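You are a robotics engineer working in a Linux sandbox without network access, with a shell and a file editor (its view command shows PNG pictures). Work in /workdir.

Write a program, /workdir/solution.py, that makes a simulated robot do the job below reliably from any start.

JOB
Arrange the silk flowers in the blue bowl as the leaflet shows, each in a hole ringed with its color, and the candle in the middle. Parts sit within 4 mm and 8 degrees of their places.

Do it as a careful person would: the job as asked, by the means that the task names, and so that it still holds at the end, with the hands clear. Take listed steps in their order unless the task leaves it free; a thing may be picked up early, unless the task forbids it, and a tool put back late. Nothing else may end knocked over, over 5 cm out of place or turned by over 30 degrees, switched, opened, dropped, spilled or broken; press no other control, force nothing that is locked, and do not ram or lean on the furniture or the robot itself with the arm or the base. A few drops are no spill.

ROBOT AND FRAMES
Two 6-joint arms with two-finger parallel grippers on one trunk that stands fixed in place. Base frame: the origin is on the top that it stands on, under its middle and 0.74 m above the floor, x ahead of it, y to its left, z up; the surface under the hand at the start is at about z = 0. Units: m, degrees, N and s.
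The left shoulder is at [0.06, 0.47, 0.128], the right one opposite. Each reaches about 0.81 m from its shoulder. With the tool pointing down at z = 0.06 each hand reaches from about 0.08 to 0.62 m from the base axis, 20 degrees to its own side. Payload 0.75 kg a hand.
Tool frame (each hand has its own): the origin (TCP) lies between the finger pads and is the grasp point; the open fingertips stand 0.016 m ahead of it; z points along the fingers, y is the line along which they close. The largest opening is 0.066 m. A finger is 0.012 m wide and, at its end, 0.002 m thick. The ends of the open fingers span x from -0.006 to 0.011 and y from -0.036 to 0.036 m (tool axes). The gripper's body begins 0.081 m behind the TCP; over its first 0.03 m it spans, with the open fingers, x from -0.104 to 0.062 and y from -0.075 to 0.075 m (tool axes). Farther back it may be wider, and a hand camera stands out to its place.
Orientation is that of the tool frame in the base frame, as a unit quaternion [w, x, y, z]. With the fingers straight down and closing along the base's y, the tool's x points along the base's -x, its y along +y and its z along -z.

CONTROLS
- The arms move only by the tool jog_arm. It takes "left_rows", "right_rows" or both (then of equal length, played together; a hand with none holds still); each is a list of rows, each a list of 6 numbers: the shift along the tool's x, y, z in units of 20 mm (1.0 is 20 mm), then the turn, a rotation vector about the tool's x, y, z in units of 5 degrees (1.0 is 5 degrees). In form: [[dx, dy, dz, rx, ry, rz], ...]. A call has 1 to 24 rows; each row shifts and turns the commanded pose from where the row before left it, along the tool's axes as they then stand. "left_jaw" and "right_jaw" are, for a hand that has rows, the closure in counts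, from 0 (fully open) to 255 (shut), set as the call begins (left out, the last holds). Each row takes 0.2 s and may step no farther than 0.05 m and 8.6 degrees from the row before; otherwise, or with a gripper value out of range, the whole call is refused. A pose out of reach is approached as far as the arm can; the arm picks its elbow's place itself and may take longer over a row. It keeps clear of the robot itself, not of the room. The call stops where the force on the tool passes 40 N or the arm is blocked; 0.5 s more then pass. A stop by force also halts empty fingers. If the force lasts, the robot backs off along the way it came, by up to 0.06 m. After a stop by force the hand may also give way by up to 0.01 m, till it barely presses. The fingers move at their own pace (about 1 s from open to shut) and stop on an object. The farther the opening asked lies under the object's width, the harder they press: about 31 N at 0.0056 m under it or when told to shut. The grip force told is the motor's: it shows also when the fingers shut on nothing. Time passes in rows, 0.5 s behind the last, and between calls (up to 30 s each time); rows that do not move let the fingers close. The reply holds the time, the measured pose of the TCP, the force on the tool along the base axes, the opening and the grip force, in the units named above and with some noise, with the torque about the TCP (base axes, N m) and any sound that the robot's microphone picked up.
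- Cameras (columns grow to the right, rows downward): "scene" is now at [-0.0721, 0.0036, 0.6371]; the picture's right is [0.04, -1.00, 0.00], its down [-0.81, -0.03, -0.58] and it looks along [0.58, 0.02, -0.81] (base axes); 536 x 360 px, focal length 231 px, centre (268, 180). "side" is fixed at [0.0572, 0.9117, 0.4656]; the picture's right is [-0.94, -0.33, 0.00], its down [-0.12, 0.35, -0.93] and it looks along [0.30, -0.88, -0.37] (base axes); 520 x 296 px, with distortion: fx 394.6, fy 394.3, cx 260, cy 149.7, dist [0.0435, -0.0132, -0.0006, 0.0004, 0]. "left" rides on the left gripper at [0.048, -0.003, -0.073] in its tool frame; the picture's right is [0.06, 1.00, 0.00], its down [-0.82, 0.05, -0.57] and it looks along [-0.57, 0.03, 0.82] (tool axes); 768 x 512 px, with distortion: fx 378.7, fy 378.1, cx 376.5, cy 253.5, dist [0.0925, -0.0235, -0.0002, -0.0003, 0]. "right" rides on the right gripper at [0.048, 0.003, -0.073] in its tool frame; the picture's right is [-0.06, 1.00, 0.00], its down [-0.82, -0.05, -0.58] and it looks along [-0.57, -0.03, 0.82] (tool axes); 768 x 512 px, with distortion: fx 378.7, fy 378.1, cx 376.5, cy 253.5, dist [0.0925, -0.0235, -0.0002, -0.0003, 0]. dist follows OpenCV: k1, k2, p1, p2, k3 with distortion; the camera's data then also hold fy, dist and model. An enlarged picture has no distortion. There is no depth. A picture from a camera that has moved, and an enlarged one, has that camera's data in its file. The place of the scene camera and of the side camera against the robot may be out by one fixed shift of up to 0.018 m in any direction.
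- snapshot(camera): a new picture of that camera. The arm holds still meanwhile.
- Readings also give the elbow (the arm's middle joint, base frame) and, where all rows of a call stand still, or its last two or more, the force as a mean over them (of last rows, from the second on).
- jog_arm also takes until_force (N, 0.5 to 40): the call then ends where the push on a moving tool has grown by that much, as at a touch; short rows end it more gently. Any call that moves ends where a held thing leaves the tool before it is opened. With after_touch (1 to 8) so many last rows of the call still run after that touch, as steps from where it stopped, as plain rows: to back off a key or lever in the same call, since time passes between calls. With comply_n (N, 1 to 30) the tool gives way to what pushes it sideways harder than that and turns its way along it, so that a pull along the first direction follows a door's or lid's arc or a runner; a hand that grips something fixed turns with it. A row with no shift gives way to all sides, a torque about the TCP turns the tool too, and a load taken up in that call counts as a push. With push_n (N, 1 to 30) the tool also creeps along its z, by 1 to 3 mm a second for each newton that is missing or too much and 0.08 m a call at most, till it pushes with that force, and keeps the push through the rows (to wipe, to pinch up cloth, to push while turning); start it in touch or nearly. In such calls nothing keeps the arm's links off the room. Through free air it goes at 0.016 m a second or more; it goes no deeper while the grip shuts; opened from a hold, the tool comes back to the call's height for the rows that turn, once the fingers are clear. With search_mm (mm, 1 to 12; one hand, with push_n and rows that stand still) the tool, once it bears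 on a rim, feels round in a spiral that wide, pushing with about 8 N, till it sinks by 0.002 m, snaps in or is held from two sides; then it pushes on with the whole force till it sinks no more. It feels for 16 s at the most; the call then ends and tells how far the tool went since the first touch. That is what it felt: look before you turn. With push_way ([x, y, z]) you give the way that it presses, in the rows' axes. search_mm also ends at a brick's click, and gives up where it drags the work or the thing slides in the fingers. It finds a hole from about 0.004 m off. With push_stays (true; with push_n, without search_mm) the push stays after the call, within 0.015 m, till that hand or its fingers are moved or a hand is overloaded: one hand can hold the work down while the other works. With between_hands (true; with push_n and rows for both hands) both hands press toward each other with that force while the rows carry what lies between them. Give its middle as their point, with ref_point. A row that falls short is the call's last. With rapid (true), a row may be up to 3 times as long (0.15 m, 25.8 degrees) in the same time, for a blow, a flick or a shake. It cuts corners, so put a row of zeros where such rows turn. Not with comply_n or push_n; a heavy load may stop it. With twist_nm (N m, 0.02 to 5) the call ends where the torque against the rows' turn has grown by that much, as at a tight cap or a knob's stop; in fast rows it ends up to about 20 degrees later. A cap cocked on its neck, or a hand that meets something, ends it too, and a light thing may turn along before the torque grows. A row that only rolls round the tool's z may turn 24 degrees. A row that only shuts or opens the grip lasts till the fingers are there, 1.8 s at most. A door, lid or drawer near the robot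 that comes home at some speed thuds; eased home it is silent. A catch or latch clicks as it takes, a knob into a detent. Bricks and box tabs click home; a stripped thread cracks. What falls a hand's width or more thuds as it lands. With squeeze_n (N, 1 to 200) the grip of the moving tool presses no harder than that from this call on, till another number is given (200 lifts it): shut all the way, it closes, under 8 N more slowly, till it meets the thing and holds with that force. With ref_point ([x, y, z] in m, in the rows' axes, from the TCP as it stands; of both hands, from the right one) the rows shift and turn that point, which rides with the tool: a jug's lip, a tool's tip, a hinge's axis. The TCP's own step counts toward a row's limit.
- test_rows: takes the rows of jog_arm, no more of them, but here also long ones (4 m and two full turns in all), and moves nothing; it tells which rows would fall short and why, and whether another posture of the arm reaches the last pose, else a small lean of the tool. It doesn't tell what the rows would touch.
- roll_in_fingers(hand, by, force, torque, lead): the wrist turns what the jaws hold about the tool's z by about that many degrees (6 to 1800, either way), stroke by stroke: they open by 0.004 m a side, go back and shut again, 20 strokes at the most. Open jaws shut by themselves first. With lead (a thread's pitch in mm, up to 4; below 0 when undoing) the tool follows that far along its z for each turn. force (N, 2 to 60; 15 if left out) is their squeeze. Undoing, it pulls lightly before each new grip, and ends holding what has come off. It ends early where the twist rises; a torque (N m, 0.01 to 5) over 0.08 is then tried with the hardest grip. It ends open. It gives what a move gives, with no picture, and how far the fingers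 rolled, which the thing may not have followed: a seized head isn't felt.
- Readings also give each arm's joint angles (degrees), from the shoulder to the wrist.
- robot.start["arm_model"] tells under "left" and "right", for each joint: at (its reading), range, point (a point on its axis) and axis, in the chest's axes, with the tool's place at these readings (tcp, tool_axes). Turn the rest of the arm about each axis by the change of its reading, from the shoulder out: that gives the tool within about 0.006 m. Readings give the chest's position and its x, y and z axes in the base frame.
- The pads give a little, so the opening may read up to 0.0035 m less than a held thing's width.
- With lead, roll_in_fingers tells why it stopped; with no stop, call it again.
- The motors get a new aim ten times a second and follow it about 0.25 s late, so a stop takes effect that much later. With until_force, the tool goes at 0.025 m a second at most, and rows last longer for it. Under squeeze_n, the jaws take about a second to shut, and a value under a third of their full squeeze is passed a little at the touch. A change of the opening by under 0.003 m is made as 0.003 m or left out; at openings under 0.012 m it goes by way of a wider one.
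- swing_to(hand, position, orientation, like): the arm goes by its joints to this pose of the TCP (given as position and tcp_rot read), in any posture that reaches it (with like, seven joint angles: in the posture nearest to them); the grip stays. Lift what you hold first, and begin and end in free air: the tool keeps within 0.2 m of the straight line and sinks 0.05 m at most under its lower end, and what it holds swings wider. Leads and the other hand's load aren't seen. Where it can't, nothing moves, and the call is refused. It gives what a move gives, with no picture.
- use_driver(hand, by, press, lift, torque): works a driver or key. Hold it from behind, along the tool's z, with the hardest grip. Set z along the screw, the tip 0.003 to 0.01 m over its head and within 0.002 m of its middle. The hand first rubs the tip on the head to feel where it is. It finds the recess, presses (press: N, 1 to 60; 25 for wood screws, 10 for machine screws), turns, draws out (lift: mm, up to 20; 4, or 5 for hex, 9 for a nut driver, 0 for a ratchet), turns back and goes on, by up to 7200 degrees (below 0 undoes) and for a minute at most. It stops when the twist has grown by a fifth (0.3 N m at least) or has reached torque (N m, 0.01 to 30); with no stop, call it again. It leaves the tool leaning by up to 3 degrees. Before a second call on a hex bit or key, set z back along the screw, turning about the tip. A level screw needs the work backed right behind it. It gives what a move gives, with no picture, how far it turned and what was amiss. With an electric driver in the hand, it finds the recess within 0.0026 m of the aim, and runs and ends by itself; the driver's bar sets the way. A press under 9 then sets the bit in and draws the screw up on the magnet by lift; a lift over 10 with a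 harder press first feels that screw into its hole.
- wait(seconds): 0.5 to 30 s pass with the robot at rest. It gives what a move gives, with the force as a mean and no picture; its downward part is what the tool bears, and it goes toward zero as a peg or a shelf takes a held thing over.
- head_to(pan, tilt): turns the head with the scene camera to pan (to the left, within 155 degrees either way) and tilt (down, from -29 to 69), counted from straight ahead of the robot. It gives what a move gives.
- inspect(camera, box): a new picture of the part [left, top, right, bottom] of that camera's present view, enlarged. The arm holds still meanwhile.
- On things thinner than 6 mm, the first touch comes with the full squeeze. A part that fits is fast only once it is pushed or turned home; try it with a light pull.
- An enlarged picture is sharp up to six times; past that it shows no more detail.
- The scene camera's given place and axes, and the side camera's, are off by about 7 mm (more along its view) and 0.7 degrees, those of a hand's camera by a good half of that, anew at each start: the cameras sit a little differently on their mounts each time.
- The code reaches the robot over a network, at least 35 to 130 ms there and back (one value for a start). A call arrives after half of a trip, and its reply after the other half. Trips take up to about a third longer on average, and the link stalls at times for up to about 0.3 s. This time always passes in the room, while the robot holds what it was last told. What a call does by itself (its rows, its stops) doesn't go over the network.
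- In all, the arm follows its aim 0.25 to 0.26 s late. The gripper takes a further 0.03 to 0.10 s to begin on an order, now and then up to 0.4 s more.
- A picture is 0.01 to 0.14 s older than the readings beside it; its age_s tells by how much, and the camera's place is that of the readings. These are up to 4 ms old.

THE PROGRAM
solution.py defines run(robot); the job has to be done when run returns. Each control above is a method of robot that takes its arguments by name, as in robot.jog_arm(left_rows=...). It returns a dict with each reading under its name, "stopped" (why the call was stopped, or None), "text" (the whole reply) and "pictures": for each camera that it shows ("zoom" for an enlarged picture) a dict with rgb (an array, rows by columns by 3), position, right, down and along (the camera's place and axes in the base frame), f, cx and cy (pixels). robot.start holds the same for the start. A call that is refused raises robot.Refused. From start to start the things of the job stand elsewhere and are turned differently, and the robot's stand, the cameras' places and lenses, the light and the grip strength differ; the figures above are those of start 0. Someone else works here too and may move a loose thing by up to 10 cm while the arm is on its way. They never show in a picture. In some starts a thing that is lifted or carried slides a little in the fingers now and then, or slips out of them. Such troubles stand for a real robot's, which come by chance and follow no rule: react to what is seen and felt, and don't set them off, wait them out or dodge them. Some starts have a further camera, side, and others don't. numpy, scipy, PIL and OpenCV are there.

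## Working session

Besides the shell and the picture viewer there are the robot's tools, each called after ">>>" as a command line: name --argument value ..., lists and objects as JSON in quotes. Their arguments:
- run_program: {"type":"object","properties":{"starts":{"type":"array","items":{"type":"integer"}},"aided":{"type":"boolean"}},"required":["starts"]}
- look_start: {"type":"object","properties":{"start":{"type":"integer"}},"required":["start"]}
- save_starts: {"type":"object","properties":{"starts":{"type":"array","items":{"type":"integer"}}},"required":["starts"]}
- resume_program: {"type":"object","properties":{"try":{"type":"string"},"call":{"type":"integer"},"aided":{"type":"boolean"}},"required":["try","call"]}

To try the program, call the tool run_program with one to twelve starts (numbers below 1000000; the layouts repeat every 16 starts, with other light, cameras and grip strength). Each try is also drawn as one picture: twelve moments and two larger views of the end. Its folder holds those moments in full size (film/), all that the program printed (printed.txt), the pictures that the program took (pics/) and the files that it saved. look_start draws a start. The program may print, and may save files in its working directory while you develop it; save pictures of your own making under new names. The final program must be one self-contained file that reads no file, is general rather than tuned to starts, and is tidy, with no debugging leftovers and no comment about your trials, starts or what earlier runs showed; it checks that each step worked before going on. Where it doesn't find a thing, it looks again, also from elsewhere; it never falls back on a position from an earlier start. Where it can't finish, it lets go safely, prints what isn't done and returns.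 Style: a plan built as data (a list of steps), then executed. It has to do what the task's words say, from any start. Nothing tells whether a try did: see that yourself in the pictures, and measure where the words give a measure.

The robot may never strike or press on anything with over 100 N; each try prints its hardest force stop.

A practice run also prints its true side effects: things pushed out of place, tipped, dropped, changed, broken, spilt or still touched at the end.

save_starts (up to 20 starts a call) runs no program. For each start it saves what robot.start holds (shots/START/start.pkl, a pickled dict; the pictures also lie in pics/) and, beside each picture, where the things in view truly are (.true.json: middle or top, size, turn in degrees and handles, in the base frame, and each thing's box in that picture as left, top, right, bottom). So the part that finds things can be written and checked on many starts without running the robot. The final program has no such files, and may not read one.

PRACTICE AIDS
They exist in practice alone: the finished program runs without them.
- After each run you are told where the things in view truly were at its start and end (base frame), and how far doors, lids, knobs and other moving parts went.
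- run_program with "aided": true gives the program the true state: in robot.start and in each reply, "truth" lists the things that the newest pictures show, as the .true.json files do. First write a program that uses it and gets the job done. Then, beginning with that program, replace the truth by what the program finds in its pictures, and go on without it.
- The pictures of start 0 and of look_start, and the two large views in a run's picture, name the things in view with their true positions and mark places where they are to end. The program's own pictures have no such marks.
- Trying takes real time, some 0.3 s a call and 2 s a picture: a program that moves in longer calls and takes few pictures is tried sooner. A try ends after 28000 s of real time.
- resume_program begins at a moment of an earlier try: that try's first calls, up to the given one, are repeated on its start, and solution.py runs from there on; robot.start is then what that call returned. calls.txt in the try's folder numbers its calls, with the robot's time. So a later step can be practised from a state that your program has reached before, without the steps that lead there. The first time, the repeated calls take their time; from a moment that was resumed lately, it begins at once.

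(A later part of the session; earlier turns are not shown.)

```bash
cd /workdir/dev; cat s2_sight.py
```

```text
# ---------------------------------------------------------------- cameras and their calibration

def given_frame(picture):
    return pose(np.array([picture["right"], picture["down"], picture["along"]]).T, picture["position"])


def tones(rgb):
    """Red over green, green over blue and brightness, all as logarithms."""
    red, green, blue = np.moveaxis(np.log(cv2.GaussianBlur(rgb.astype(np.float32), (0, 0), 0.7) + 6), -1, 0)
    return np.stack([red - green, green - blue, (red + green + blue) / 3], -1)


def table_tone(rgb):
    tone = tones(rgb)
    return np.median(tone[np.all((tone > (0.22, 0.2, 3.7)) & (tone < (0.65, 0.6, 5.2)), -1)], 0)


def ramp(values, none, full):
    return np.clip((values - none) / (full - none), 0, 1)


# Each colour is the least of its conditions on the tones, which are counted from those of the table's wood.
COLOURS = {
    "green": lambda a, b, light: (ramp(a, -0.22, -0.48), ramp(b - a, 0.2, 0.5)),
    "red": lambda a, b, light: (ramp(a - b, 0.45, 0.8),),
    "yellow": lambda a, b, light: (ramp(b, 0.28, 0.42), ramp(a, -0.42, -0.3), ramp(light, -0.9, -0.5)),
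    "white": lambda a, b, light: (ramp(a + b + 0.2 * np.clip(light, -1, 0), -0.3, -0.5), ramp(a + b, -1.06, -0.86),
                                  ramp(abs(b - a), 0.22, 0.12), ramp(light, -1.6, -1.1)),
    "paper": lambda a, b, light: (ramp(abs(a + b + 0.68), 0.38, 0.18), ramp(abs(b - a), 0.2, 0.1), ramp(light, -0.9, -0.5)),
    "ivory": lambda a, b, light: (ramp(abs(a + 0.3), 0.18, 0.1), ramp(b, 0.15, 0.05), ramp(b, -0.33, -0.27), ramp(light, 0, 0.3)),
    "pine": lambda a, b, light: (ramp(b - a + light / 4, 0.07, 0.14), ramp(a, -0.28, -0.22), ramp(abs(b - 0.04), 0.2, 0.14)),
    "blue": lambda a, b, light: (ramp(a + b, -0.85, -1.05),),
    "light": lambda a, b, light: (light,),
}


class Camera:
    def __init__(self, robot, name, arm=None):
        self.robot, self.name, self.arm = robot, name, arm
        self.error = np.zeros(6)    # true mount against the given one
        picture = robot.start["pictures"][name]
        self.mount = inverse(arm.read_pose) @ given_frame(picture) if arm else None
        self.half_field = 0.44 * np.array(picture["rgb"].shape[1::-1]) / picture["f"]
        self.table_tone = table_tone(picture["rgb"])

    def locate(self, given, offset=None, error=None):
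        """True frames of the camera for the frames that the robot gave."""
        if self.arm:
            q = self.arm.backward(given @ inverse(self.mount))
            given = self.arm.forward(q + (self.arm.offset if offset is None else offset)) @ self.mount
        return given @ nudge(self.error if error is None else error)

    def snapshot(self, blockers):
        return View(self, self.robot.snapshot(camera=self.name)["pictures"][self.name], blockers)

    def enlarge(self, whole, points, blockers):
        """Enlarged picture of that part of the whole view in which the points lie."""
        pixels = whole.project(points)[0]
        half = whole.size / 2 * np.clip((np.ptp(pixels, axis=0) / whole.size).max(), 1 / 6, 1)
        middle = np.clip((pixels.max(0) + pixels.min(0)) / 2, half, whole.size - half)
        box = np.r_[middle - half, middle + half].round(1).tolist()
        return View(self, self.robot.inspect(camera=self.name, box=box)["pictures"]["zoom"], blockers)


class View:
    """A picture, the place that it was taken from and the solids that block parts of it."""

    def __init__(self, camera, picture, blockers):
        self.camera, self.rgb, self.given, self.blockers = camera, picture["rgb"], given_frame(picture), blockers
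        self.size = np.array(self.rgb.shape[1::-1])
        self.focal = np.array([picture["f"], picture.get("fy", picture["f"])])
        self.centre = np.array([picture["cx"], picture["cy"]]) - 0.5
        self.bend = picture.get("dist", (0.0, 0.0))[:2]
        self.frame = camera.locate(self.given)
        self.maps = {}
        self.call = STATE['calls']  #DEV

    @property
    def eye(self):
        return self.frame[:3, 3]

    def seen_from(self, frame):
        """The same view with the camera's place counted in that frame."""
        view = copy(self)
        view.free_depth, view.frame = self.free_depth, inverse(frame) @ self.frame
        return view

    def stretch(self, flat):
        square = flat[..., :1] ** 2 + flat[..., 1:] ** 2
        return 1 + square * (self.bend[0] + square * self.bend[1])

    def project(self, points):
        """Pixels and depths of the points."""
        local = (points - self.eye) @ self.frame[:3, :3]
        flat = np.clip(local[..., :2] / np.maximum(local[..., 2:], 1e-4), -1.5, 1.5)
        return flat * self.stretch(flat) * self.focal + self.centre, local[..., 2]

    def sample(self, image, points):
        """Values of the image at the points, zero outside it, and the depths of the points."""
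        pixels, depths = self.project(points)
        rows = np.resize(pixels.astype(np.float32), (depths.size // 1024 + 1, 1024, 2))
        values = cv2.remap(image, rows, None, cv2.INTER_LINEAR).reshape((-1,) + image.shape[2:])
        return values[:depths.size].reshape(depths.shape + image.shape[2:]), depths

    @cached_property
    def tones(self):
        return np.moveaxis(tones(self.rgb) - self.camera.table_tone, -1, 0)

    @cached_property
    def free_depth(self):
        """How deep the camera sees at each pixel."""
        columns, rows = np.meshgrid(*[np.arange(1.5, n, 4) for n in self.size])
        bent = (np.stack([columns, rows], -1) - self.centre) / self.focal
        flat = bent / self.stretch(bent / self.stretch(bent))
        rays = unit(np.dstack([flat, np.ones(rows.shape)]))
        depth = ranges(self.eye, rays @ self.frame[:3, :3].T, self.blockers) * rays[..., 2]
        return cv2.resize(depth.astype(np.float32), self.size, interpolation=cv2.INTER_NEAREST)

    def colour(self, name, points, spot=0.0):
        """How much of the colour each point shows, and whether it is in sight.

        With a spot size, how much more of the colour there is round the point than further off.
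        """
        if (name, spot) not in self.maps:
            image = np.min(COLOURS[name](*self.tones), 0)
            if spot:
                blur = spot * self.focal[0] * 0.85 / self.eye[2]
                image = cv2.GaussianBlur(image, (0, 0), blur) - cv2.blur(image, (int(9 * blur) | 1,) * 2)
            self.maps[name, spot] = np.dstack([image, self.free_depth])
        values, depths = self.sample(self.maps[name, spot], points)
        return values[..., 0], (depths > 0.02) & (depths < values[..., 1] + 0.004)


def plane(frame, half, step):
    """Square raster in the frame's x-y plane, rows along y."""
    line = np.arange(-round(half / step), round(half / step) + 1) * step
    x, y = np.meshgrid(line, line)
    return apply(frame, np.stack([x, y, 0 * x], -1))


RING_PLACES = np.array([hole.frame()[:3, 3] for hole in RINGED_HOLES])
RING_REDNESS = np.array([{MUM: -1, ROSE: 1, TULIP: 0}[hole.kind] for hole in RINGED_HOLES])


def ring_maps(view, frame, half, step):
    """How much each place on the frame's plane looks like the middle of a ring, and how red that ring is."""
    rgb = view.sample(view.rgb.astype(np.float32), plane(frame, half + 0.011, step))[0] + 15
    redness = np.log(rgb[..., 0] / rgb[..., 1])
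    radius = norm(plane(pose(), 0.011, step))
    ring = (np.clip((radius - RING_INNER) / step + 0.5, 0, 1) * np.clip((RING_OUTER - radius) / step + 0.5, 0, 1)).astype(np.float32)
    mask = ((radius > 0.004) & (radius < 0.0108)).astype(np.float32)
    match = np.nan_to_num(cv2.matchTemplate(redness, ring, cv2.TM_CCOEFF_NORMED, mask=mask), posinf=0, neginf=0)
    return np.where(np.abs(match) > 1, 0, match), cv2.matchTemplate(redness, ring / ring.sum(), cv2.TM_CCORR)


def match_rings(view, frog, reach, turn):
    """Score and places of the ring pattern that fits best within that reach and turn (degrees) of the frog."""
    step, spare = 0.001, 50
    match, redness = ring_maps(view, frog, reach + spare * step, step)
    match = cv2.dilate(match, np.ones((3, 3)))
    maps = {sign: match + 0.2 * sign * np.clip(redness, 0, 0.8) * (match > 0.4) for sign in (-1, 0, 1)}
    size, best = len(match) - 2 * spare, (-np.inf, None)
    for angle, scale in zip(*grid(np.radians(np.arange(-turn, turn + 1, 2)), (0.94, 0.97, 1.0, 1.03, 1.06))):
        places = RING_PLACES @ rot_z(angle).T * scale
        cells = np.round(places[:, :2] / step).astype(int) + spare
        total = sum(maps[sign][y:y + size, x:x + size] for (x, y), sign in zip(cells, RING_REDNESS))
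        row, column = np.unravel_index(total.argmax(), total.shape)
        if total[row, column] > best[0]:
            best = total[row, column], apply(frog, places + (np.array([column, row, size // 2]) - size // 2) * step)
    return best


@dataclass(eq=False)
class Sighting:
    """The rings that a view shows: their numbers and the rays to them in the camera's frame."""
    view: View
    rings: np.ndarray
    rays: np.ndarray

    def misses(self, camera_frame, frog):
        local = apply(inverse(camera_frame) @ frog, RING_PLACES[self.rings])
        return (local - self.rays * local[:, 2:])[:, :2].ravel()

    def miss(self, frog):
        return np.sqrt(np.mean(self.misses(self.view.frame, frog) ** 2))


def sight_rings(view, frog, reach, turn):
    step, rings, rays = 0.00025, [], []
    for number, place in enumerate(match_rings(view, frog, reach, turn)[1]):
        frame = pose(frog[:3, :3], place)
        match = ring_maps(view, frame, 0.003, step)[0]
        row, column = np.unravel_index(match.argmax(), match.shape)
        if match.max() > 0.6 and 0 < min(row, column) and max(row, column) < len(match) - 1:
            peak = [at + (a - c) / (2 * (a - 2 * b + c) - 1e-9) for at, (a, b, c) in
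                    ((column, match[row, column - 1:column + 2]), (row, match[row - 1:row + 2, column]))]
            local = apply(inverse(view.frame) @ frame, [np.r_[np.array(peak) - len(match) // 2, 0] * step])[0]
            rings.append(number)
            rays.append(local / local[2])
    return Sighting(view, np.array(rings, int), np.reshape(rays, (-1, 3)))


RING_NOISE = 0.0003
FLAT_SPREAD = np.array([0.05, 0.05, 0.0005, 0.002, 0.002, 0.5])    # how well a frog that stands on something is known


def fit_frog(sightings, frog, spread=FLAT_SPREAD):
    """Frame of the frog that fits the sightings, and the number of rings that agree with it."""
    def misses(x):
        return np.concatenate([s.misses(s.view.frame, frog @ nudge(x * spread)) for s in sightings]) / RING_NOISE

    x = least_squares(lambda x: np.r_[misses(x), x], np.zeros(6), loss="soft_l1").x
    return frog @ nudge(x * spread), int(np.sum(norm(misses(x).reshape(-1, 2)) < 4))


def levelled(frame, height):
    return pose(rot_z(np.arctan2(frame[1, 0], frame[0, 0])), [frame[0, 3], frame[1, 3], height])


@dataclass
class Stand:
    """The frog standing level at one place, and the sightings of it there."""
    height: float
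    frog: np.ndarray
    sightings: list


def calibrate(cameras, stands):
    """Fits the joint offsets, the camera mounts and the frog's frames to all sightings."""
    hand_spread, head_spread = np.r_[np.full(6, 0.03), np.full(3, 0.003), np.full(3, 0.006)], np.full(12, 0.011)
    spread = np.concatenate([hand_spread if c.arm else head_spread for c in cameras] + [FLAT_SPREAD] * len(stands))
    seen = [[(n, s) for n, stand in enumerate(stands) for s in stand.sightings if s.view.camera is c] for c in cameras]
    guesses = [levelled(stand.frog, stand.height) for stand in stands]

    def split(x):
        errors, moves = np.split(x * spread, [12 * len(cameras)])
        return errors.reshape(-1, 2, 6), [guess @ nudge(move) for guess, move in zip(guesses, moves.reshape(-1, 6))]

    def misses(x):
        errors, frogs = split(x)
        out = [x * RING_NOISE]
        for camera, error, pairs in zip(cameras, errors, seen):
            frames = camera.locate(np.reshape([s.view.given for _, s in pairs], (-1, 4, 4)), *error)
            out += [s.misses(frame, frogs[n]) for frame, (n, s) in zip(frames, pairs)]
        return np.concatenate(out) / RING_NOISE

    errors, frogs = split(least_squares(misses, np.zeros(len(spread))).x)
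    for camera, (offset, error), pairs in zip(cameras, errors, seen):
        camera.error = error
        if camera.arm:
            camera.arm.offset = offset
        for _, sighting in pairs:
            sighting.view.frame = camera.locate(sighting.view.given)
    for stand, frog in zip(stands, frogs):
        stand.frog = frog
    miss, stand, worst = max(((s.miss(stand.frog), stand, s) for stand in stands for s in stand.sightings), key=lambda m: m[0])
    if miss > 4 * RING_NOISE:
        stand.sightings.remove(worst)
        calibrate(cameras, stands)
```

```bash
cd /workdir; grep -n "" runs/037_start144/dev.txt | sed -n 60,200p | cut -c1-220; sed -n 335,362p runs/037_start144/calls.txt | cut -c1-260
```

```text
60:[71|87|127s]   at grasp [ 0.8  0.2 -0. ] [-0.1 -0.3  1.2]
61:[72|88|129s]   grip 0.0262 0.0274
62:[73|89|133s]    path left 0.035 2
63:[75|92|137s]   bowl under frog 6.514472484588623 9.1
64:[76|93|137s]   frog by hand 5 [-0.7  1.1  0.6] 2.5
65:[77|94|140s]    approach [ -3.2  -1.2 -10.3] [ 0.39  1.08  0.22 -0.07  0.23  0.09] lag [-0.32 -1.58 -0.52 -0.05 -0.19 -0.22] way [ 0.   1.8  5.4  2.  -6.1 -1.8] 3.5
66:[78|95|141s]    approach [ 1.8  2.1 -6. ] [-0.3   0.79 -0.13 -0.06  0.18 -0.29] lag [-0.11 -2.14 -0.43 -0.01 -0.31 -0.01] way [ 0.   1.8  5.4  2.  -6.1 -1.8] 2.0
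67:[79|96|142s]    approach [ 2.1  2.  -1.2] [-0.39  0.33 -0.32  0.11  0.3  -0.14] lag [ 0.08 -2.3  -0.27 -0.06 -0.46  0.06] way [ 0.   1.8  5.4  2.  -6.1 -1.8] 2.5999999999999996
68:[80|97|142s]   frog by hand 5 [ 0.1 -0.3 -0. ] 0.2
69:[81|98|144s]    advance -30 [ 2.6 -1.8  0.9] [ 3.8 -3.8 -4.7] [-0.3 -0.2  0.5 -0.1 -0.6 -0. ] 0.7
70:[82|99|145s]    advance -24 [ 1.5 -2.5 -2.4] [ 1.1 -1.4 -7. ] [-0.3 -0.4  0.2 -0.1  0.1 -0.1] -1.6
71:[83|100|146s]    advance -18 [ 2.1 -0.4 -6.7] [ 2.6 -2.4 -5.6] [-0.2 -0.8  0.  -0.  -0.2  0. ] -0.2
72:[84|101|148s]    advance -11 [ 0.1  1.1 -1.1] [ 0.1 -0.1 -4.7] [ 0.  -0.1 -0.1  0.1 -0.1  0. ] 0.7
73:[85|102|150s]    advance -4 [-0.4  0.3 -1.1] [ 0.6  0.3 -4.8] [ 0.  -0.3  0.2  0.1 -0.3 -0. ] 0.6
74:[86|103|151s]    advance 2 [-0.1  0.8 -5.1] [0.8 0.8 1.5] [ 0.  -0.4 -0.3  0.1  0.3  0. ] 6.9
75:[87|104|152s]    advance 7 [ -0.1   0.8 -10. ] [-1.5  2.  11.4] [ 0.  -0.8 -0.7  0.1  0.9 -0.1] 16.8
76:[87|104|152s]   frog down [ 0.2 -0.9  3. ] True [-5.7  6.5 16.8]
77:[90|107|157s]   frog by hand 8 [ 0.1 -0.5  2.9] 1.0
78:[90|107|157s] STEP calibrate on the frog in the bowl and find the flowers 0
79:[90|107|157s]    path left 0.035 1
80:[92|110|161s]    path left 0.035 1
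81:[94|112|163s]    path left 0.035 1
82:[96|114|169s]    path left 0.035 1
83:[98|116|174s]    path left 0.035 1
84:[101|119|182s]    path left 0.035 1
85:[103|121|186s]    path left 0.035 1
86:[105|123|195s]    path right 0.035 1
87:[107|125|198s]    path right 0.035 1
88:[109|127|202s]    path right 0.035 1
89:[111|129|208s]    path right 0.035 1
90:[113|131|212s]    path right 0.035 1
91:[116|134|222s]    path right 0.035 1
92:[117|135|228s]   calibrated [('s', 8, np.float64(0.04)), ('l', 8, np.float64(0.17)), ('l', 8, np.float64(0.25)), ('l', 7, np.float64(0.51)), ('l', 7, np.float64(0.63)), ('l', 7, np.float64(0.44)), ('r', 4, np.float64(
93:[118|137|228s]   track 8 [ 0.0131  0.0135 -0.0448] -0.0
94:[120|139|229s]   bowl [0.3856 0.1273] -0.282902656457363
95:[121|141|229s]   track 8 [ 0.0145  0.0126 -0.0477] -0.0
96:[121|141|229s]   leaflet [0.5803 0.1805] 0.9580871386405749 holders [array([ 0.3178, -0.1273]), array([ 0.4254, -0.1251]), array([0.4388, 0.4533])]
97:[127|153|229s]    path left 0.035 1
98:[129|155|235s]    path left 0.035 1
99:[131|157|237s]    path left 0.035 1
100:[133|159|240s]    path left 0.035 1
101:[135|161|242s]    path left 0.035 1
102:[136|162|247s]    path right 0.035 1
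103:[138|164|250s]    path right 0.035 1
104:[141|167|257s]    path right 0.035 1
105:[144|170|265s]    path right 0.035 1
106:[146|172|268s]    survey chrys mid [0.519 0.322 0.015] axis [ 0.03 -0.97  0.23] fit [0.95 0.91 0.88] score 80
107:[146|172|268s]    survey chrys mid [0.424 0.292 0.015] axis [-0.38 -0.9   0.22] fit [0.89 0.73 0.93] score 70
108:[146|172|268s]    survey chrys mid [ 0.338 -0.284  0.017] axis [-0.59 -0.77  0.25] fit [0.75 0.38 0.92] score 69
109:[146|172|268s]    survey rose mid [ 0.511 -0.242  0.015] axis [-0.5   0.84  0.21] fit [0.81 0.08 0.98] score 100
110:[146|172|268s]    survey rose mid [0.131 0.103 0.012] axis [ 0.91 -0.39  0.16] fit [0.94 0.87 1.  ] score 95
111:[146|172|268s]    survey rose mid [ 0.264 -0.058  0.013] axis [-0.12 -0.98  0.17] fit [0.67 0.59 0.94] score 85
112:[146|172|268s]    survey tulip mid [ 0.425 -0.291  0.012] axis [0.99 0.04 0.12] fit [0.78 0.41 0.96] score 117
113:[146|172|268s]    survey tulip mid [ 0.241 -0.244  0.012] axis [-0.41  0.91  0.08] fit [0.9  0.89 0.98] score 92
114:[146|172|268s]    survey tulip mid [ 0.529 -0.095  0.01 ] axis [-0.03  1.    0.06] fit [0.96 0.95 0.91] score 70
115:[146|172|268s]    survey candl mid [0.437 0.528 0.102] axis [ 0.01 -0.    1.  ] fit [0.84 0.   0.98] score 18
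116:[146|172|268s] STEP set white chrysanthemum 1 0
117:[146|172|268s]   plan white chrysanthemum take [3.8 2.2 3.8] put [4. 4. 4.] both [[7.8, 7.8, 7.8], [6.2, 6.2, 5.9], [-inf, 7.8, 7.2]]
118:[146|172|268s]    path right 0.035 1
119:[148|174|280s]    path right 0.035 1
120:[150|176|284s]    holder [ 0.316 -0.126] moved [ 0.9 -0.3] 0.1
121:[150|176|284s]    close chrys mid [ 0.339 -0.283  0.015] axis [-0.63 -0.75  0.2 ] fit [0.97 0.76 0.79] score 47
122:[150|176|284s]   plan white chrysanthemum take [4.3] put [4.  4.5 4. ] both [[-inf, 8.8, 7.7]]
123:[150|176|284s]   errand right lean 60 at 0.102 hole 120 [ 0.3128 -0.3148  0.0234]
124:[151|177|287s]    path right 0.035 1
125:[153|179|291s]     shows right white chrysanthemum 0.78 1.0 79.0
126:[154|180|293s]    approach [-1.5 -1.  -5. ] [-0.05  0.76  0.34  0.14 -0.41 -0.14] lag [ 0.05 -0.76 -0.34 -0.14  0.41  0.14] way [ 1.2  4.3  1.6  2.  -5.3 -1.8] 1.1999999999999997
127:[155|181|294s]    approach [-1.7 -1.2 -2.4] [-0.19  0.33  0.13  0.2   0.29 -0.2 ] lag [ 0.18 -0.99 -0.43 -0.28  0.21  0.28] way [ 1.2  4.3  1.6  2.  -5.3 -1.8] -0.5000000000000001
128:[156|182|295s]    approach [-0.3  0.4 -0.3] [ 0.06  0.11 -0.07  0.08  0.12  0.08] lag [ 0.16 -1.04 -0.39 -0.32  0.15  0.24] way [ 1.2  4.3  1.6  2.  -5.3 -1.8] -0.30000000000000004
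129:[157|183|297s]    advance -16 [ 2.   1.3 -1.7] [-0.7  0.1  1.6] [-0.1 -0.1 -0.4 -0.1  0.3  0.3] 0.8
130:[158|184|299s]    advance -6 [ 0.2  0.1 -1.2] [ 0.6 -0.9  1.9] [ 0.2 -0.3  0.  -0.7  0.1  0.4] 1.1
131:[159|185|300s]    advance 0 [ 1.6 -0.  -1. ] [1.1 0.  1.4] [ 0.1 -0.2 -0.1  0.1  0.1 -0.2] 0.6
132:[159|185|300s]   at grasp [ 1.6 -0.  -1. ] [1.1 0.  1.4]
133:[160|186|303s]   grip 0.0366 0.036
134:[161|187|306s]    path right 0.035 1
135:[164|191|314s]    path right 0.035 2
136:[166|194|320s]   in hand turned 2.0 grip [ 0.9  0.1 -2.5] fit [0.993  0.8509 0.4932] axis [-0.8485  0.0061 -0.5292]
137:[166|194|320s]    held chrys mid [0.417 0.002 0.162] axis [ 0.32 -0.51  0.8 ] fit [0.99 0.85 0.49] score 34
138:[167|196|320s]   track 8 [ 0.0135  0.0109 -0.0465] -0.0
139:[167|196|320s]    path right 0.035 1
140:[169|198|325s]    approach [ -1.1  -2.9 -10.5] [-0.18  0.08  1.02 -0.25 -0.78  0.36] lag [ 0.28 -0.81 -1.17  0.28  0.7  -0.35] way [-1.2  3.9 -1.6 -3.8  1.6  4.2] -0.9
141:[170|199|326s]    approach [ 0.7 -1.   0. ] [ 0.09  0.03  0.03  0.73  0.51 -0.29] lag [ 0.22 -0.84 -1.18 -0.23  0.34 -0.14] way [-1.2  3.9 -1.6 -3.8  1.6  4.2] -0.6000000000000001
142:[171|200|328s]    approach [-2.5  1.5  0. ] [ 0.25  0.06  0.01 -0.32  0.14  0.27] lag [ 0.09 -0.87 -1.19 -0.07  0.27 -0.28] way [-1.2  3.9 -1.6 -3.8  1.6  4.2] -0.30000000000000004
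143:[172|201|329s]    advance -4 [-0.1 -0.6  0.7] [-1.7 -2.6  1. ] [-0.   0.1 -0.  -0.3 -0.1 -0.1] 0.4
144:[173|202|330s]    advance 0 [-0.7 -0.4 -0.5] [-1.8 -2.9 -0.7] [ 0.1 -0.1  0.2  0.2  0.  -0.2] -1.3
145:[174|203|331s]    advance 4 [-0.6 -1.   0.1] [-1.  -3.   0.9] [ 0.2 -0.  -0.   0.5 -0.  -0.4] 0.3
146:[175|204|332s]    advance 8 [ 0.2 -1.2  0.7] [-2.1 -3.2  2.4] [ 0.1  0.2 -0.2  0.3 -0.  -0.2] 1.8
147:[176|205|334s]    advance 12 [-0.1 -0.8  0.2] [-2.5 -3.   0.9] [ 0.1  0.1 -0.1  0.3 -0.  -0.3] 0.3
148:[177|206|335s]    advance 17 [-0.2 -0.7 -0.3] [-2.1 -3.3  0.3] [ 0.1  0.  -0.   0.2  0.2 -0.1] -0.3
149:[178|207|336s]    advance 22 [-0.2 -0.7 -0.5] [-2.5 -3.4  1. ] [-0.  -0.   0.2 -0.9  0.2  0.6] 0.7
150:[179|208|338s]    advance 26 [ 0.1 -0.5 -0.8] [-2.2 -3.1  1.5] [-0.1 -0.1  0.2 -1.3 -0.1  0.9] 1.2
151:[180|209|339s]    advance 29 [ 1.3 -0.1 -3.1] [-4.  -3.2  3. ] [-0.  -0.3  0.  -0.3  0.1  0.5] 2.7
152:[181|210|340s]    advance 32 [ 2.9 -0.5 -5.6] [-4.4 -4.6  4.1] [ 0.1 -0.3 -0.2 -0.1  0.6  0.2] 3.8
153:[181|210|340s]   pushed 26.4 True [-4.4 -4.6  4.1] 0.0366
154:[183|212|344s]    seated white chrysanthemum 120 frog [0.4246 0.1478 0.0743]
155:[184|213|344s]     shows right white chrysanthemum 0.68 1.0 81.0
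156:[184|213|344s] STEP set white chrysanthemum 2 0
157:[184|213|344s]   plan white chrysanthemum take [3.8 2.2] put [4. 4.] both [[7.8, 7.8], [6.2, 5.9]]
158:[185|214|347s]    path right 0.035 2
159:[187|216|355s]    path left 0.035 1
160:[189|218|359s]    path left 0.035 1
161:[191|220|363s]    close chrys mid [0.518 0.321 0.014] axis [-0.01 -0.98  0.19] fit [0.99 1.   0.84] score 55
162:[191|220|363s]    close chrys mid [0.425 0.292 0.017] axis [-0.37 -0.9   0.23] fit [0.96 0.9  0.86] score 32
163:[191|220|363s]   plan white chrysanthemum take [4.2] put [4.  4.5] both [[8.2, 8.7]]
164:[191|220|363s]   errand left lean 75 at 0.102 hole 240 [0.5181 0.2796 0.0217]
165:[192|221|366s]    path left 0.035 1
166:[194|223|369s]     shows left white chrysanthemum 0.86 1.0 94.0
167:[195|224|372s]    approach [ -1.9   0.6 -10.6] [-0.03  1.27 -0.1   0.16  0.25 -0.49] lag [ 0.03 -1.27  0.1  -0.16 -0.25  0.49] way [-1.2  1.8  2.4 -2.  -3.5  1.8] 2.1
168:[196|225|373s]    approach [-1.3 -0.  -3.5] [ 0.05  0.26  0.26  0.05 -0.13  0.1 ] lag [ 0.   -1.45 -0.08 -0.19 -0.16  0.42] way [-1.2  1.8  2.4 -2.  -3.5  1.8] 0.5
169:[197|226|374s]    approach [0.6 1.8 0.3] [-0.25 -0.15  0.21  0.08 -0.22 -0.01] lag [ 0.13 -1.38 -0.19 -0.23 -0.05  0.43] way [-1.2  1.8  2.4 -2.  -3.5  1.8] 0.7
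170:[198|227|376s]    advance -16 [ 1.5  1.2 -2.3] [ 0.  -0.4  1.2] [-0.2 -0.4  0.1 -0.1 -0.2  0.1] 1.5
171:[199|228|378s]    advance -6 [ 1.1  0.8 -1.5] [ 0.9 -0.7  0.2] [-0.1 -0.3  0.3 -0.2 -0.4  0.2] 0.5
172:[200|229|380s]    advance 0 [ 1.4 -1.6  1.2] [-1.3  0.4  0.9] [-0.   0.1 -0.  -0.1  0.5  0.3] 1.2
173:[201|230|381s]    advance 0 [ 0.3 -1.2  1.5] [-0.4  0.6  0.7] [-0.   0.2 -0.1  0.2  0.4  0.3] -0.2
174:[201|230|381s]   at grasp [ 0.3 -1.2  1.5] [-0.4  0.6  0.7]
175:[202|231|383s]   grip 0.0362 0.036
176:[203|232|386s]    path left 0.035 1
177:[205|235|390s]    path left 0.035 1
178:[207|238|394s]   in hand turned 1.1 grip [ 1.1  0.1 -1.2] fit [0.9995 0.9938 0.    ] axis [-0.9637 -0.0168 -0.2664]
179:[207|238|394s]    held chrys mid [0.397 0.24  0.175] axis [ 0.61 -0.22  0.76] fit [1.   0.99 0.  ] score 34
180:[208|240|394s]   track 6 [ 0.6938  0.5068 -0.0457] -0.001
181:[208|240|394s]    path left 0.035 2
182:[210|242|399s]    approach [ 0.3 -3.2 -5.4] [ 0.37  0.68 -0.67 -0.64 -0.29  0.34] lag [-0.09 -1.9   0.33  0.53  0.07 -0.36] way [ 1.2 -1.8  7.8  2.  -1.6 -5.9] -1.4
183:[211|243|400s]    approach [-1.4 -1.2 -0.5] [ 0.18 -0.01  0.05 -0.1   0.06  0.04] lag [-0.22 -1.89  0.29  0.6   0.03 -0.39] way [ 1.2 -1.8  7.8  2.  -1.6 -5.9] -1.0
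184:[212|244|401s]    approach [-1.1  0.2  0.8] [ 0.   -0.38  0.65  0.15 -0.13 -0.06] lag [-0.22 -1.7  -0.03  0.53  0.1  -0.36] way [ 1.2 -1.8  7.8  2.  -1.6 -5.9] -1.4
185:[213|245|403s]    advance -4 [ 1.2 -0.2 -2.6] [ 6.  -2.3 -0.4] [ 0.  -0.3  0.   0.2 -0.  -0.2] 0.8
186:[214|246|404s]    advance 0 [ 1.1 -0.1 -2.5] [ 4.3 -2.   0. ] [-0.  -0.1 -0.2  0.2  0.2 -0.1] 1.2
187:[215|247|405s]    advance 4 [ 0.1 -0.1  0.2] [ 4.4 -2.2 -0.5] [-0.  -0.2  0.5  0.2 -0.3 -0.4] 0.7
188:[216|248|406s]    advance 8 [ 0.4 -0.1 -2.2] [ 6.4 -2.9 -0.2] [-0.  -0.3  0.3  0.2 -0.3 -0.3] 1.0
189:[217|249|408s]    advance 12 [ 0.7  0.3 -5.1] [ 7.6 -1.9  2. ] [-0.1 -0.3 -0.3  0.2 -0.1 -0. ] 3.2
190:[218|250|409s]    advance 17 [ 1.   1.1 -3.8] [ 5.5 -1.8  0.5] [-0.1 -0.5 -0.  -0.2 -0.2 -0.1] 1.7
191:[219|251|410s]    advance 22 [ 1.   1.5 -3.4] [ 2.5 -1.1  0.3] [-0.2 -0.5  0.1 -0.1 -0.1 -0.2] -0.2
192:[220|252|412s]    advance 26 [ 1.2  1.3 -5. ] [ 4.3 -1.2  0. ] [-0.2 -0.3 -0.4  0.   0.2  0.1] -0.5
193:[221|253|413s]    advance 29 [ 1.1  1.  -3.5] [ 2.6 -1.   0.8] [-0.1 -0.3 -0.1  0.1  0.1  0. ] 0.3
194:[222|254|414s]    advance 32 [ 0.5  1.1 -4. ] [ 2.9 -1.1  1.5] [-0.2 -0.3  0.   0.4 -0.1  0.1] 1.0
195:[223|255|416s]    advance 35 [ 0.6  1.  -6.9] [ 5.2 -1.4  4.2] [-0.2 -0.3 -0.4  0.7  0.1  0.3] 3.7
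196:[223|255|416s]   pushed 28.1 True [ 5.2 -1.4  4.2] 0.036
197:[225|257|420s]    seated white chrysanthemum 240 frog [0.4253 0.1484 0.0743]
198:[226|258|420s]     shows left white chrysanthemum 0.76 1.0 97.0
199:[226|258|420s] STEP set white chrysanthemum 3 0
200:[226|258|420s]   plan white chrysanthemum take [2.1] put [4.] both [[6.1]]
335 627.2 s jog_arm
336 628.5 s jog_arm
337 629.7 s jog_arm
338 631.0 s jog_arm
339 632.3 s jog_arm
340 633.5 s jog_arm
341 634.7 s jog_arm
342 636.0 s jog_arm
343 637.2 s jog_arm
344 638.8 s jog_arm
345 641.3 s jog_arm
346 646.9 s jog_arm
347 650.1 s jog_arm
348 650.3 s inspect
349 655.8 s jog_arm
350 657.4 s jog_arm
351 657.6 s inspect
352 659.5 s jog_arm
353 661.6 s jog_arm
354 667.0 s jog_arm
355 669.7 s jog_arm
356 670.8 s head_to
357 670.9 s snapshot
358 671.2 s inspect
359 672.4 s inspect
360 675.0 s jog_arm
361 675.2 s snapshot
362 679.2 s jog_arm
```

```bash
cd /workdir; grep -n "" runs/037_start144/dev.txt | awk -F'[][|]' '$3>=325 && $3<=420' | cut -c1-220
```

```text
260:[287|325|533s]   track 6 [ 0.1332 -1.0613 -0.0244] -0.002
261:[287|325|533s]    path left 0.035 2
262:[289|327|541s]    approach [ 0.2 -0.7 -0.2] [-0.08 -0.17 -0.2   0.4  -0.64 -0.07] lag [ 0.09 -0.6  -0.08 -0.44  0.59  0.2 ] way [-2.   4.8  1.6 -4.1  1.6  6. ] 1.5
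263:[290|328|542s]    approach [ 0.7  0.5 -0.3] [-0.19  0.05  0.11 -0.32 -0.02  0.32] lag [ 0.22 -0.63 -0.16 -0.22  0.6  -0.02] way [-2.   4.8  1.6 -4.1  1.6  6. ] 1.2
264:[291|329|543s]    approach [-0.3 -0.3  0.8] [ 0.06 -0.12 -0.01 -0.02 -0.03 -0.07] lag [ 0.19 -0.57 -0.15 -0.21  0.62  0.01] way [-2.   4.8  1.6 -4.1  1.6  6. ] 1.0
265:[292|330|544s]    advance -4 [-0.   0.4 -0.2] [-0.5 -0.8  1.3] [ 0.   0.   0.  -0.2  0.1  0.1] -0.2
266:[293|331|545s]    advance 0 [-0.8  0.3  1. ] [-0.7  0.2  1.9] [ 0.   0.2  0.2 -0.3  0.2  0.3] 0.4
267:[294|332|547s]    advance 4 [ 0.4 -0.7 -0.3] [-0.8 -0.8  2.7] [-0.1  0.1  0.1 -0.3  0.3  0.2] 1.2
268:[295|333|548s]    advance 8 [-0.2 -0.7  1.6] [ 0.  -0.4  0.6] [-0.1  0.2  0.1 -0.1  0.   0.2] -0.9
269:[296|334|549s]    advance 12 [-0.5 -0.8 -0.5] [0.  0.4 1. ] [ 0.  -0.3  0.1  0.3 -0.2 -0.6] -0.5
270:[297|335|550s]    advance 17 [-1.  -0.8  0.8] [-0.6  1.7  1.8] [ 0.  -0.2  0.1  0.4 -0.4 -0.7] 0.3
271:[298|336|552s]    advance 22 [-0.9 -0.3  0.9] [-1.7  2.2  0.4] [ 0.1  0.3  0.1 -0.1  0.3  0.5] -1.4
272:[299|337|553s]    advance 26 [-1.  -0.5  0.5] [-0.3  1.8  1.4] [ 0.1  0.2  0.2 -0.1  0.4  0.3] -0.4
273:[300|338|554s]    advance 29 [-0.7 -0.  -1.1] [-2.5  3.2  3.4] [ 0.2 -0.1  0.2 -0.1  0.3  0.1] 1.6
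274:[301|339|555s]    advance 32 [ 1.   0.1 -4.4] [-4.1  4.4  6.6] [ 0.2 -0.4  0.1 -0.2  0.7 -0.1] 4.8
275:[301|339|555s]   pushed 27.6 True [-4.1  4.4  6.6] 0.0332
276:[303|341|559s]    seated red rose 60 frog [0.424  0.1478 0.0743]
277:[304|342|559s]     shows left red rose 1.0 1.0 78.0
278:[304|342|559s] STEP set red rose 2 0
279:[304|342|559s]   plan red rose take [ 2.2 -inf] put [4. 4.] both [[5.9, -inf], [-inf, -inf]]
280:[305|343|562s]    path left 0.035 2
281:[307|345|568s]    path right 0.035 1
282:[310|348|575s]    path right 0.035 2
283:[312|350|579s]    holder [ 0.427 -0.123] moved [ 1.2 -1.8] 1.1
284:[312|350|579s]    close rose mid [ 0.513 -0.243  0.019] axis [-0.49  0.83  0.27] fit [1.   1.   0.99] score 54
285:[312|350|579s]   plan red rose take [2.6] put [4.5 4. ] both [[6.8, -inf]]
286:[312|350|579s]   errand right lean 75 at 0.103 hole 180 [ 0.4923 -0.2072  0.0241]
287:[313|351|582s]    path right 0.035 2
288:[316|354|590s]     shows right red rose 1.0 1.0 97.0
289:[317|355|593s]    approach [ -1.8  -1.  -10.5] [ 0.05  1.14  0.09 -0.09  0.13 -0.51] lag [-0.05 -1.14 -0.09  0.09 -0.13  0.51] way [-1.2  1.8  4.9 -2.  -4.5  1.8] 2.5999999999999996
290:[318|356|595s]    approach [-0.5 -0.2 -2.4] [-0.05 -0.07  0.58  0.15 -0.52  0.46] lag [-0.02 -1.09 -0.5  -0.01  0.24  0.19] way [-1.2  1.8  4.9 -2.  -4.5  1.8] 0.7999999999999999
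291:[319|357|596s]    approach [0.1 0.1 1.4] [ 0.05 -0.35  0.34 -0.11 -0.33  0.08] lag [-0.04 -0.91 -0.67  0.04  0.4   0.15] way [-1.2  1.8  4.9 -2.  -4.5  1.8] 0.5
292:[320|358|598s]    advance -16 [ 0.7  0.5 -6.3] [-1.8 -0.4 -0.7] [ 0.1 -0.4 -0.5 -0.1  0.7  0.1] 0.0
293:[321|359|600s]    advance -6 [-0.6 -1.1 -8.7] [1.  1.  1.5] [-0.  -0.7 -0.4 -0.   0.2  0.1] 2.2
294:[322|360|601s]    advance 0 [ 2.9 -0.3 -6.5] [-1.3 -0.6  9.4] [-0.1 -0.9  0.4 -0.1  0.4  0. ] 10.1
295:[323|361|603s]   at grasp [ 1.3  2.6 -8.3] [-3.8 -3.3 -0.7]
296:[324|362|605s]   grip 0.034 0.032
297:[325|363|608s]    path right 0.035 1
298:[327|366|612s]    path right 0.035 1
299:[329|369|617s]   in hand turned 2.4 grip [-0.5 -0.1  4.3] fit [0.998 1.    1.   ] axis [-0.956   0.0213 -0.2925]
300:[329|369|617s]    held rose mid [0.327 0.033 0.167] axis [ 0.51 -0.09  0.86] fit [1. 1. 1.] score 40
301:[330|371|617s]   track 4 [ 0.0176 -0.107  -0.017 ] -0.0
302:[330|371|617s]    path right 0.035 2
303:[332|373|624s]    approach [  1.   -2.8 -14.6] [-0.14  0.71  0.83  0.34 -0.27 -0.35] lag [ 0.08 -1.06 -1.03 -0.27  0.23  0.42] way [ 1.2  3.4 -1.6  3.2  1.7 -3.4] -0.6
304:[333|374|625s]    approach [-0.4  0.6 -2.9] [-0.07  0.26 -0.13 -0.78 -0.07  0.72] lag [ 0.13 -1.24 -0.94  0.28  0.28 -0.09] way [ 1.2  3.4 -1.6  3.2  1.7 -3.4] -1.0999999999999999
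305:[334|375|626s]    approach [ 0.1 -0.6  1.8] [-0.05 -0.31  0.06 -0.21 -0.31  0.54] lag [ 0.15 -1.09 -0.97  0.38  0.43 -0.36] way [ 1.2  3.4 -1.6  3.2  1.7 -3.4] 0.30000000000000004
306:[335|376|627s]    advance -4 [ 0.2  0.2 -0.2] [-1.7 -2.7  1. ] [-0.1  0.1 -0.1 -0.4  0.1  0.4] -0.5
307:[336|377|628s]    advance 0 [-0.3  0.3 -0.8] [-2.2 -1.7  0.4] [-0.1 -0.   0.  -0.1  0.1  0. ] -1.1
308:[337|378|630s]    advance 4 [-0.7  0.7 -0.8] [-1.5 -2.9  1.3] [-0.1 -0.  -0.  -0.   0.1  0. ] -0.2
309:[338|379|631s]    advance 8 [ 0.4 -0.1 -1.6] [-1.5 -2.3  1.3] [ 0.  -0.1  0.1  0.3  0.1 -0.3] -0.2
310:[339|380|632s]    advance 12 [-0.3 -0.6  0.3] [-1.5 -2.4  1.5] [ 0.  -0.   0.2  0.2  0.1 -0.2] 0.0
311:[340|381|634s]    advance 17 [ 0.3 -0.1  0.2] [-1.7 -2.7  0.4] [ 0.1  0.   0.   0.2 -0.  -0.3] -1.1
312:[341|382|635s]    advance 22 [ 0.4  0.7 -0. ] [-2.3 -2.8  0.7] [-0.1  0.1 -0.2 -0.3 -0.1  0.1] 0.3
313:[342|383|636s]    advance 26 [ 0.9  0.2 -0.4] [-1.6 -3.4  0.9] [ 0.1 -0.  -0.2  0.1 -0.2 -0.1] 0.5
314:[343|384|637s]    advance 29 [ 0.8  0.5 -3.2] [-2.1 -3.9  2.2] [-0.1 -0.1 -0.1 -0.1  0.3  0. ] 1.8
315:[344|385|639s] STOPPED stopped in row 3 (right hand): the held thing left the tool; the commanded pose is now the measured one
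316:[344|385|639s]   NOT IN
317:[345|386|641s]    path right 0.035 3
318:[348|390|650s]    path right 0.035 2
319:[351|394|657s]   in hand turned 53.8 grip [ 0.4  0.9 -6.9] fit [-0.5147  0.6956  0.    ] axis [-0.3287  0.1278 -0.9357]
320:[351|394|657s]    held rose mid [ 0.483 -0.051  0.218] axis [ 0.09 -0.93  0.35] fit [-0.51  0.7   0.  ] score -5
321:[351|394|657s] SETBACK Setback('the red rose is not to be seen in the hand') 
322:[351|394|657s] STEP set red rose 2 1
323:[353|396|662s]    path right 0.035 1
324:[358|402|671s]   track 2 [ 2.5803  1.8352 -0.0084] -0.099
325:[358|402|671s]     shows scene white chrysanthemum 0.59 1.0 26.0
326:[358|402|671s]     shows scene white chrysanthemum 0.0 0.0 72.0
327:[358|402|671s]     shows scene white chrysanthemum 0.75 0.875 54.0
328:[358|402|671s]     shows scene red rose 0.75 1.0 26.0
329:[358|402|671s]   leaflet [0.5809 0.1801] 0.9342947739821214 holders [array([ 0.3172, -0.1274]), array([ 0.4253, -0.125 ]), array([0.4386, 0.4537])]
330:[359|404|671s]    path left 0.035 1
331:[361|406|675s]    path left 0.035 1
332:[363|408|679s]     shows scene white chrysanthemum 0.75 0.875 54.0
333:[363|408|679s]     shows left white chrysanthemum 0.62 1.0 17.0
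334:[363|408|679s]     shows left white chrysanthemum 0.6 1.0 38.0
335:[363|408|679s]   review white chrysanthemum 0 [True, True, True] True
336:[363|408|679s]     shows scene white chrysanthemum 0.62 1.0 26.0
337:[363|408|679s]     shows left white chrysanthemum 0.5 0.875 54.0
338:[363|408|679s]     shows left white chrysanthemum 0.44 1.0 88.0
339:[363|408|679s]   review white chrysanthemum 120 [True, True, True] True
340:[363|408|679s]     shows scene red rose 0.75 1.0 26.0
341:[363|408|679s]     shows left red rose 0.25 0.5 24.0
342:[363|408|679s]     shows left red rose 0.69 1.0 71.0
343:[363|408|679s]   review red rose 60 [True, None, True] True
344:[363|408|679s]     shows scene white chrysanthemum 0.48 1.0 72.0
345:[363|408|679s]     shows left white chrysanthemum 0.75 0.875 67.0
346:[363|408|679s]     shows left white chrysanthemum 0.74 1.0 69.0
347:[363|408|679s]   review white chrysanthemum 240 [True, True, True] True
348:[363|408|679s]     shows scene red rose 0.25 1.0 54.0
349:[363|408|679s]     shows left red rose 0.12 1.0 69.0
350:[363|408|679s]     shows left red rose 0.34 1.0 87.0
351:[363|408|679s]   review red rose 180 [False, False, True] False
352:[363|408|679s]    path left 0.035 1
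```

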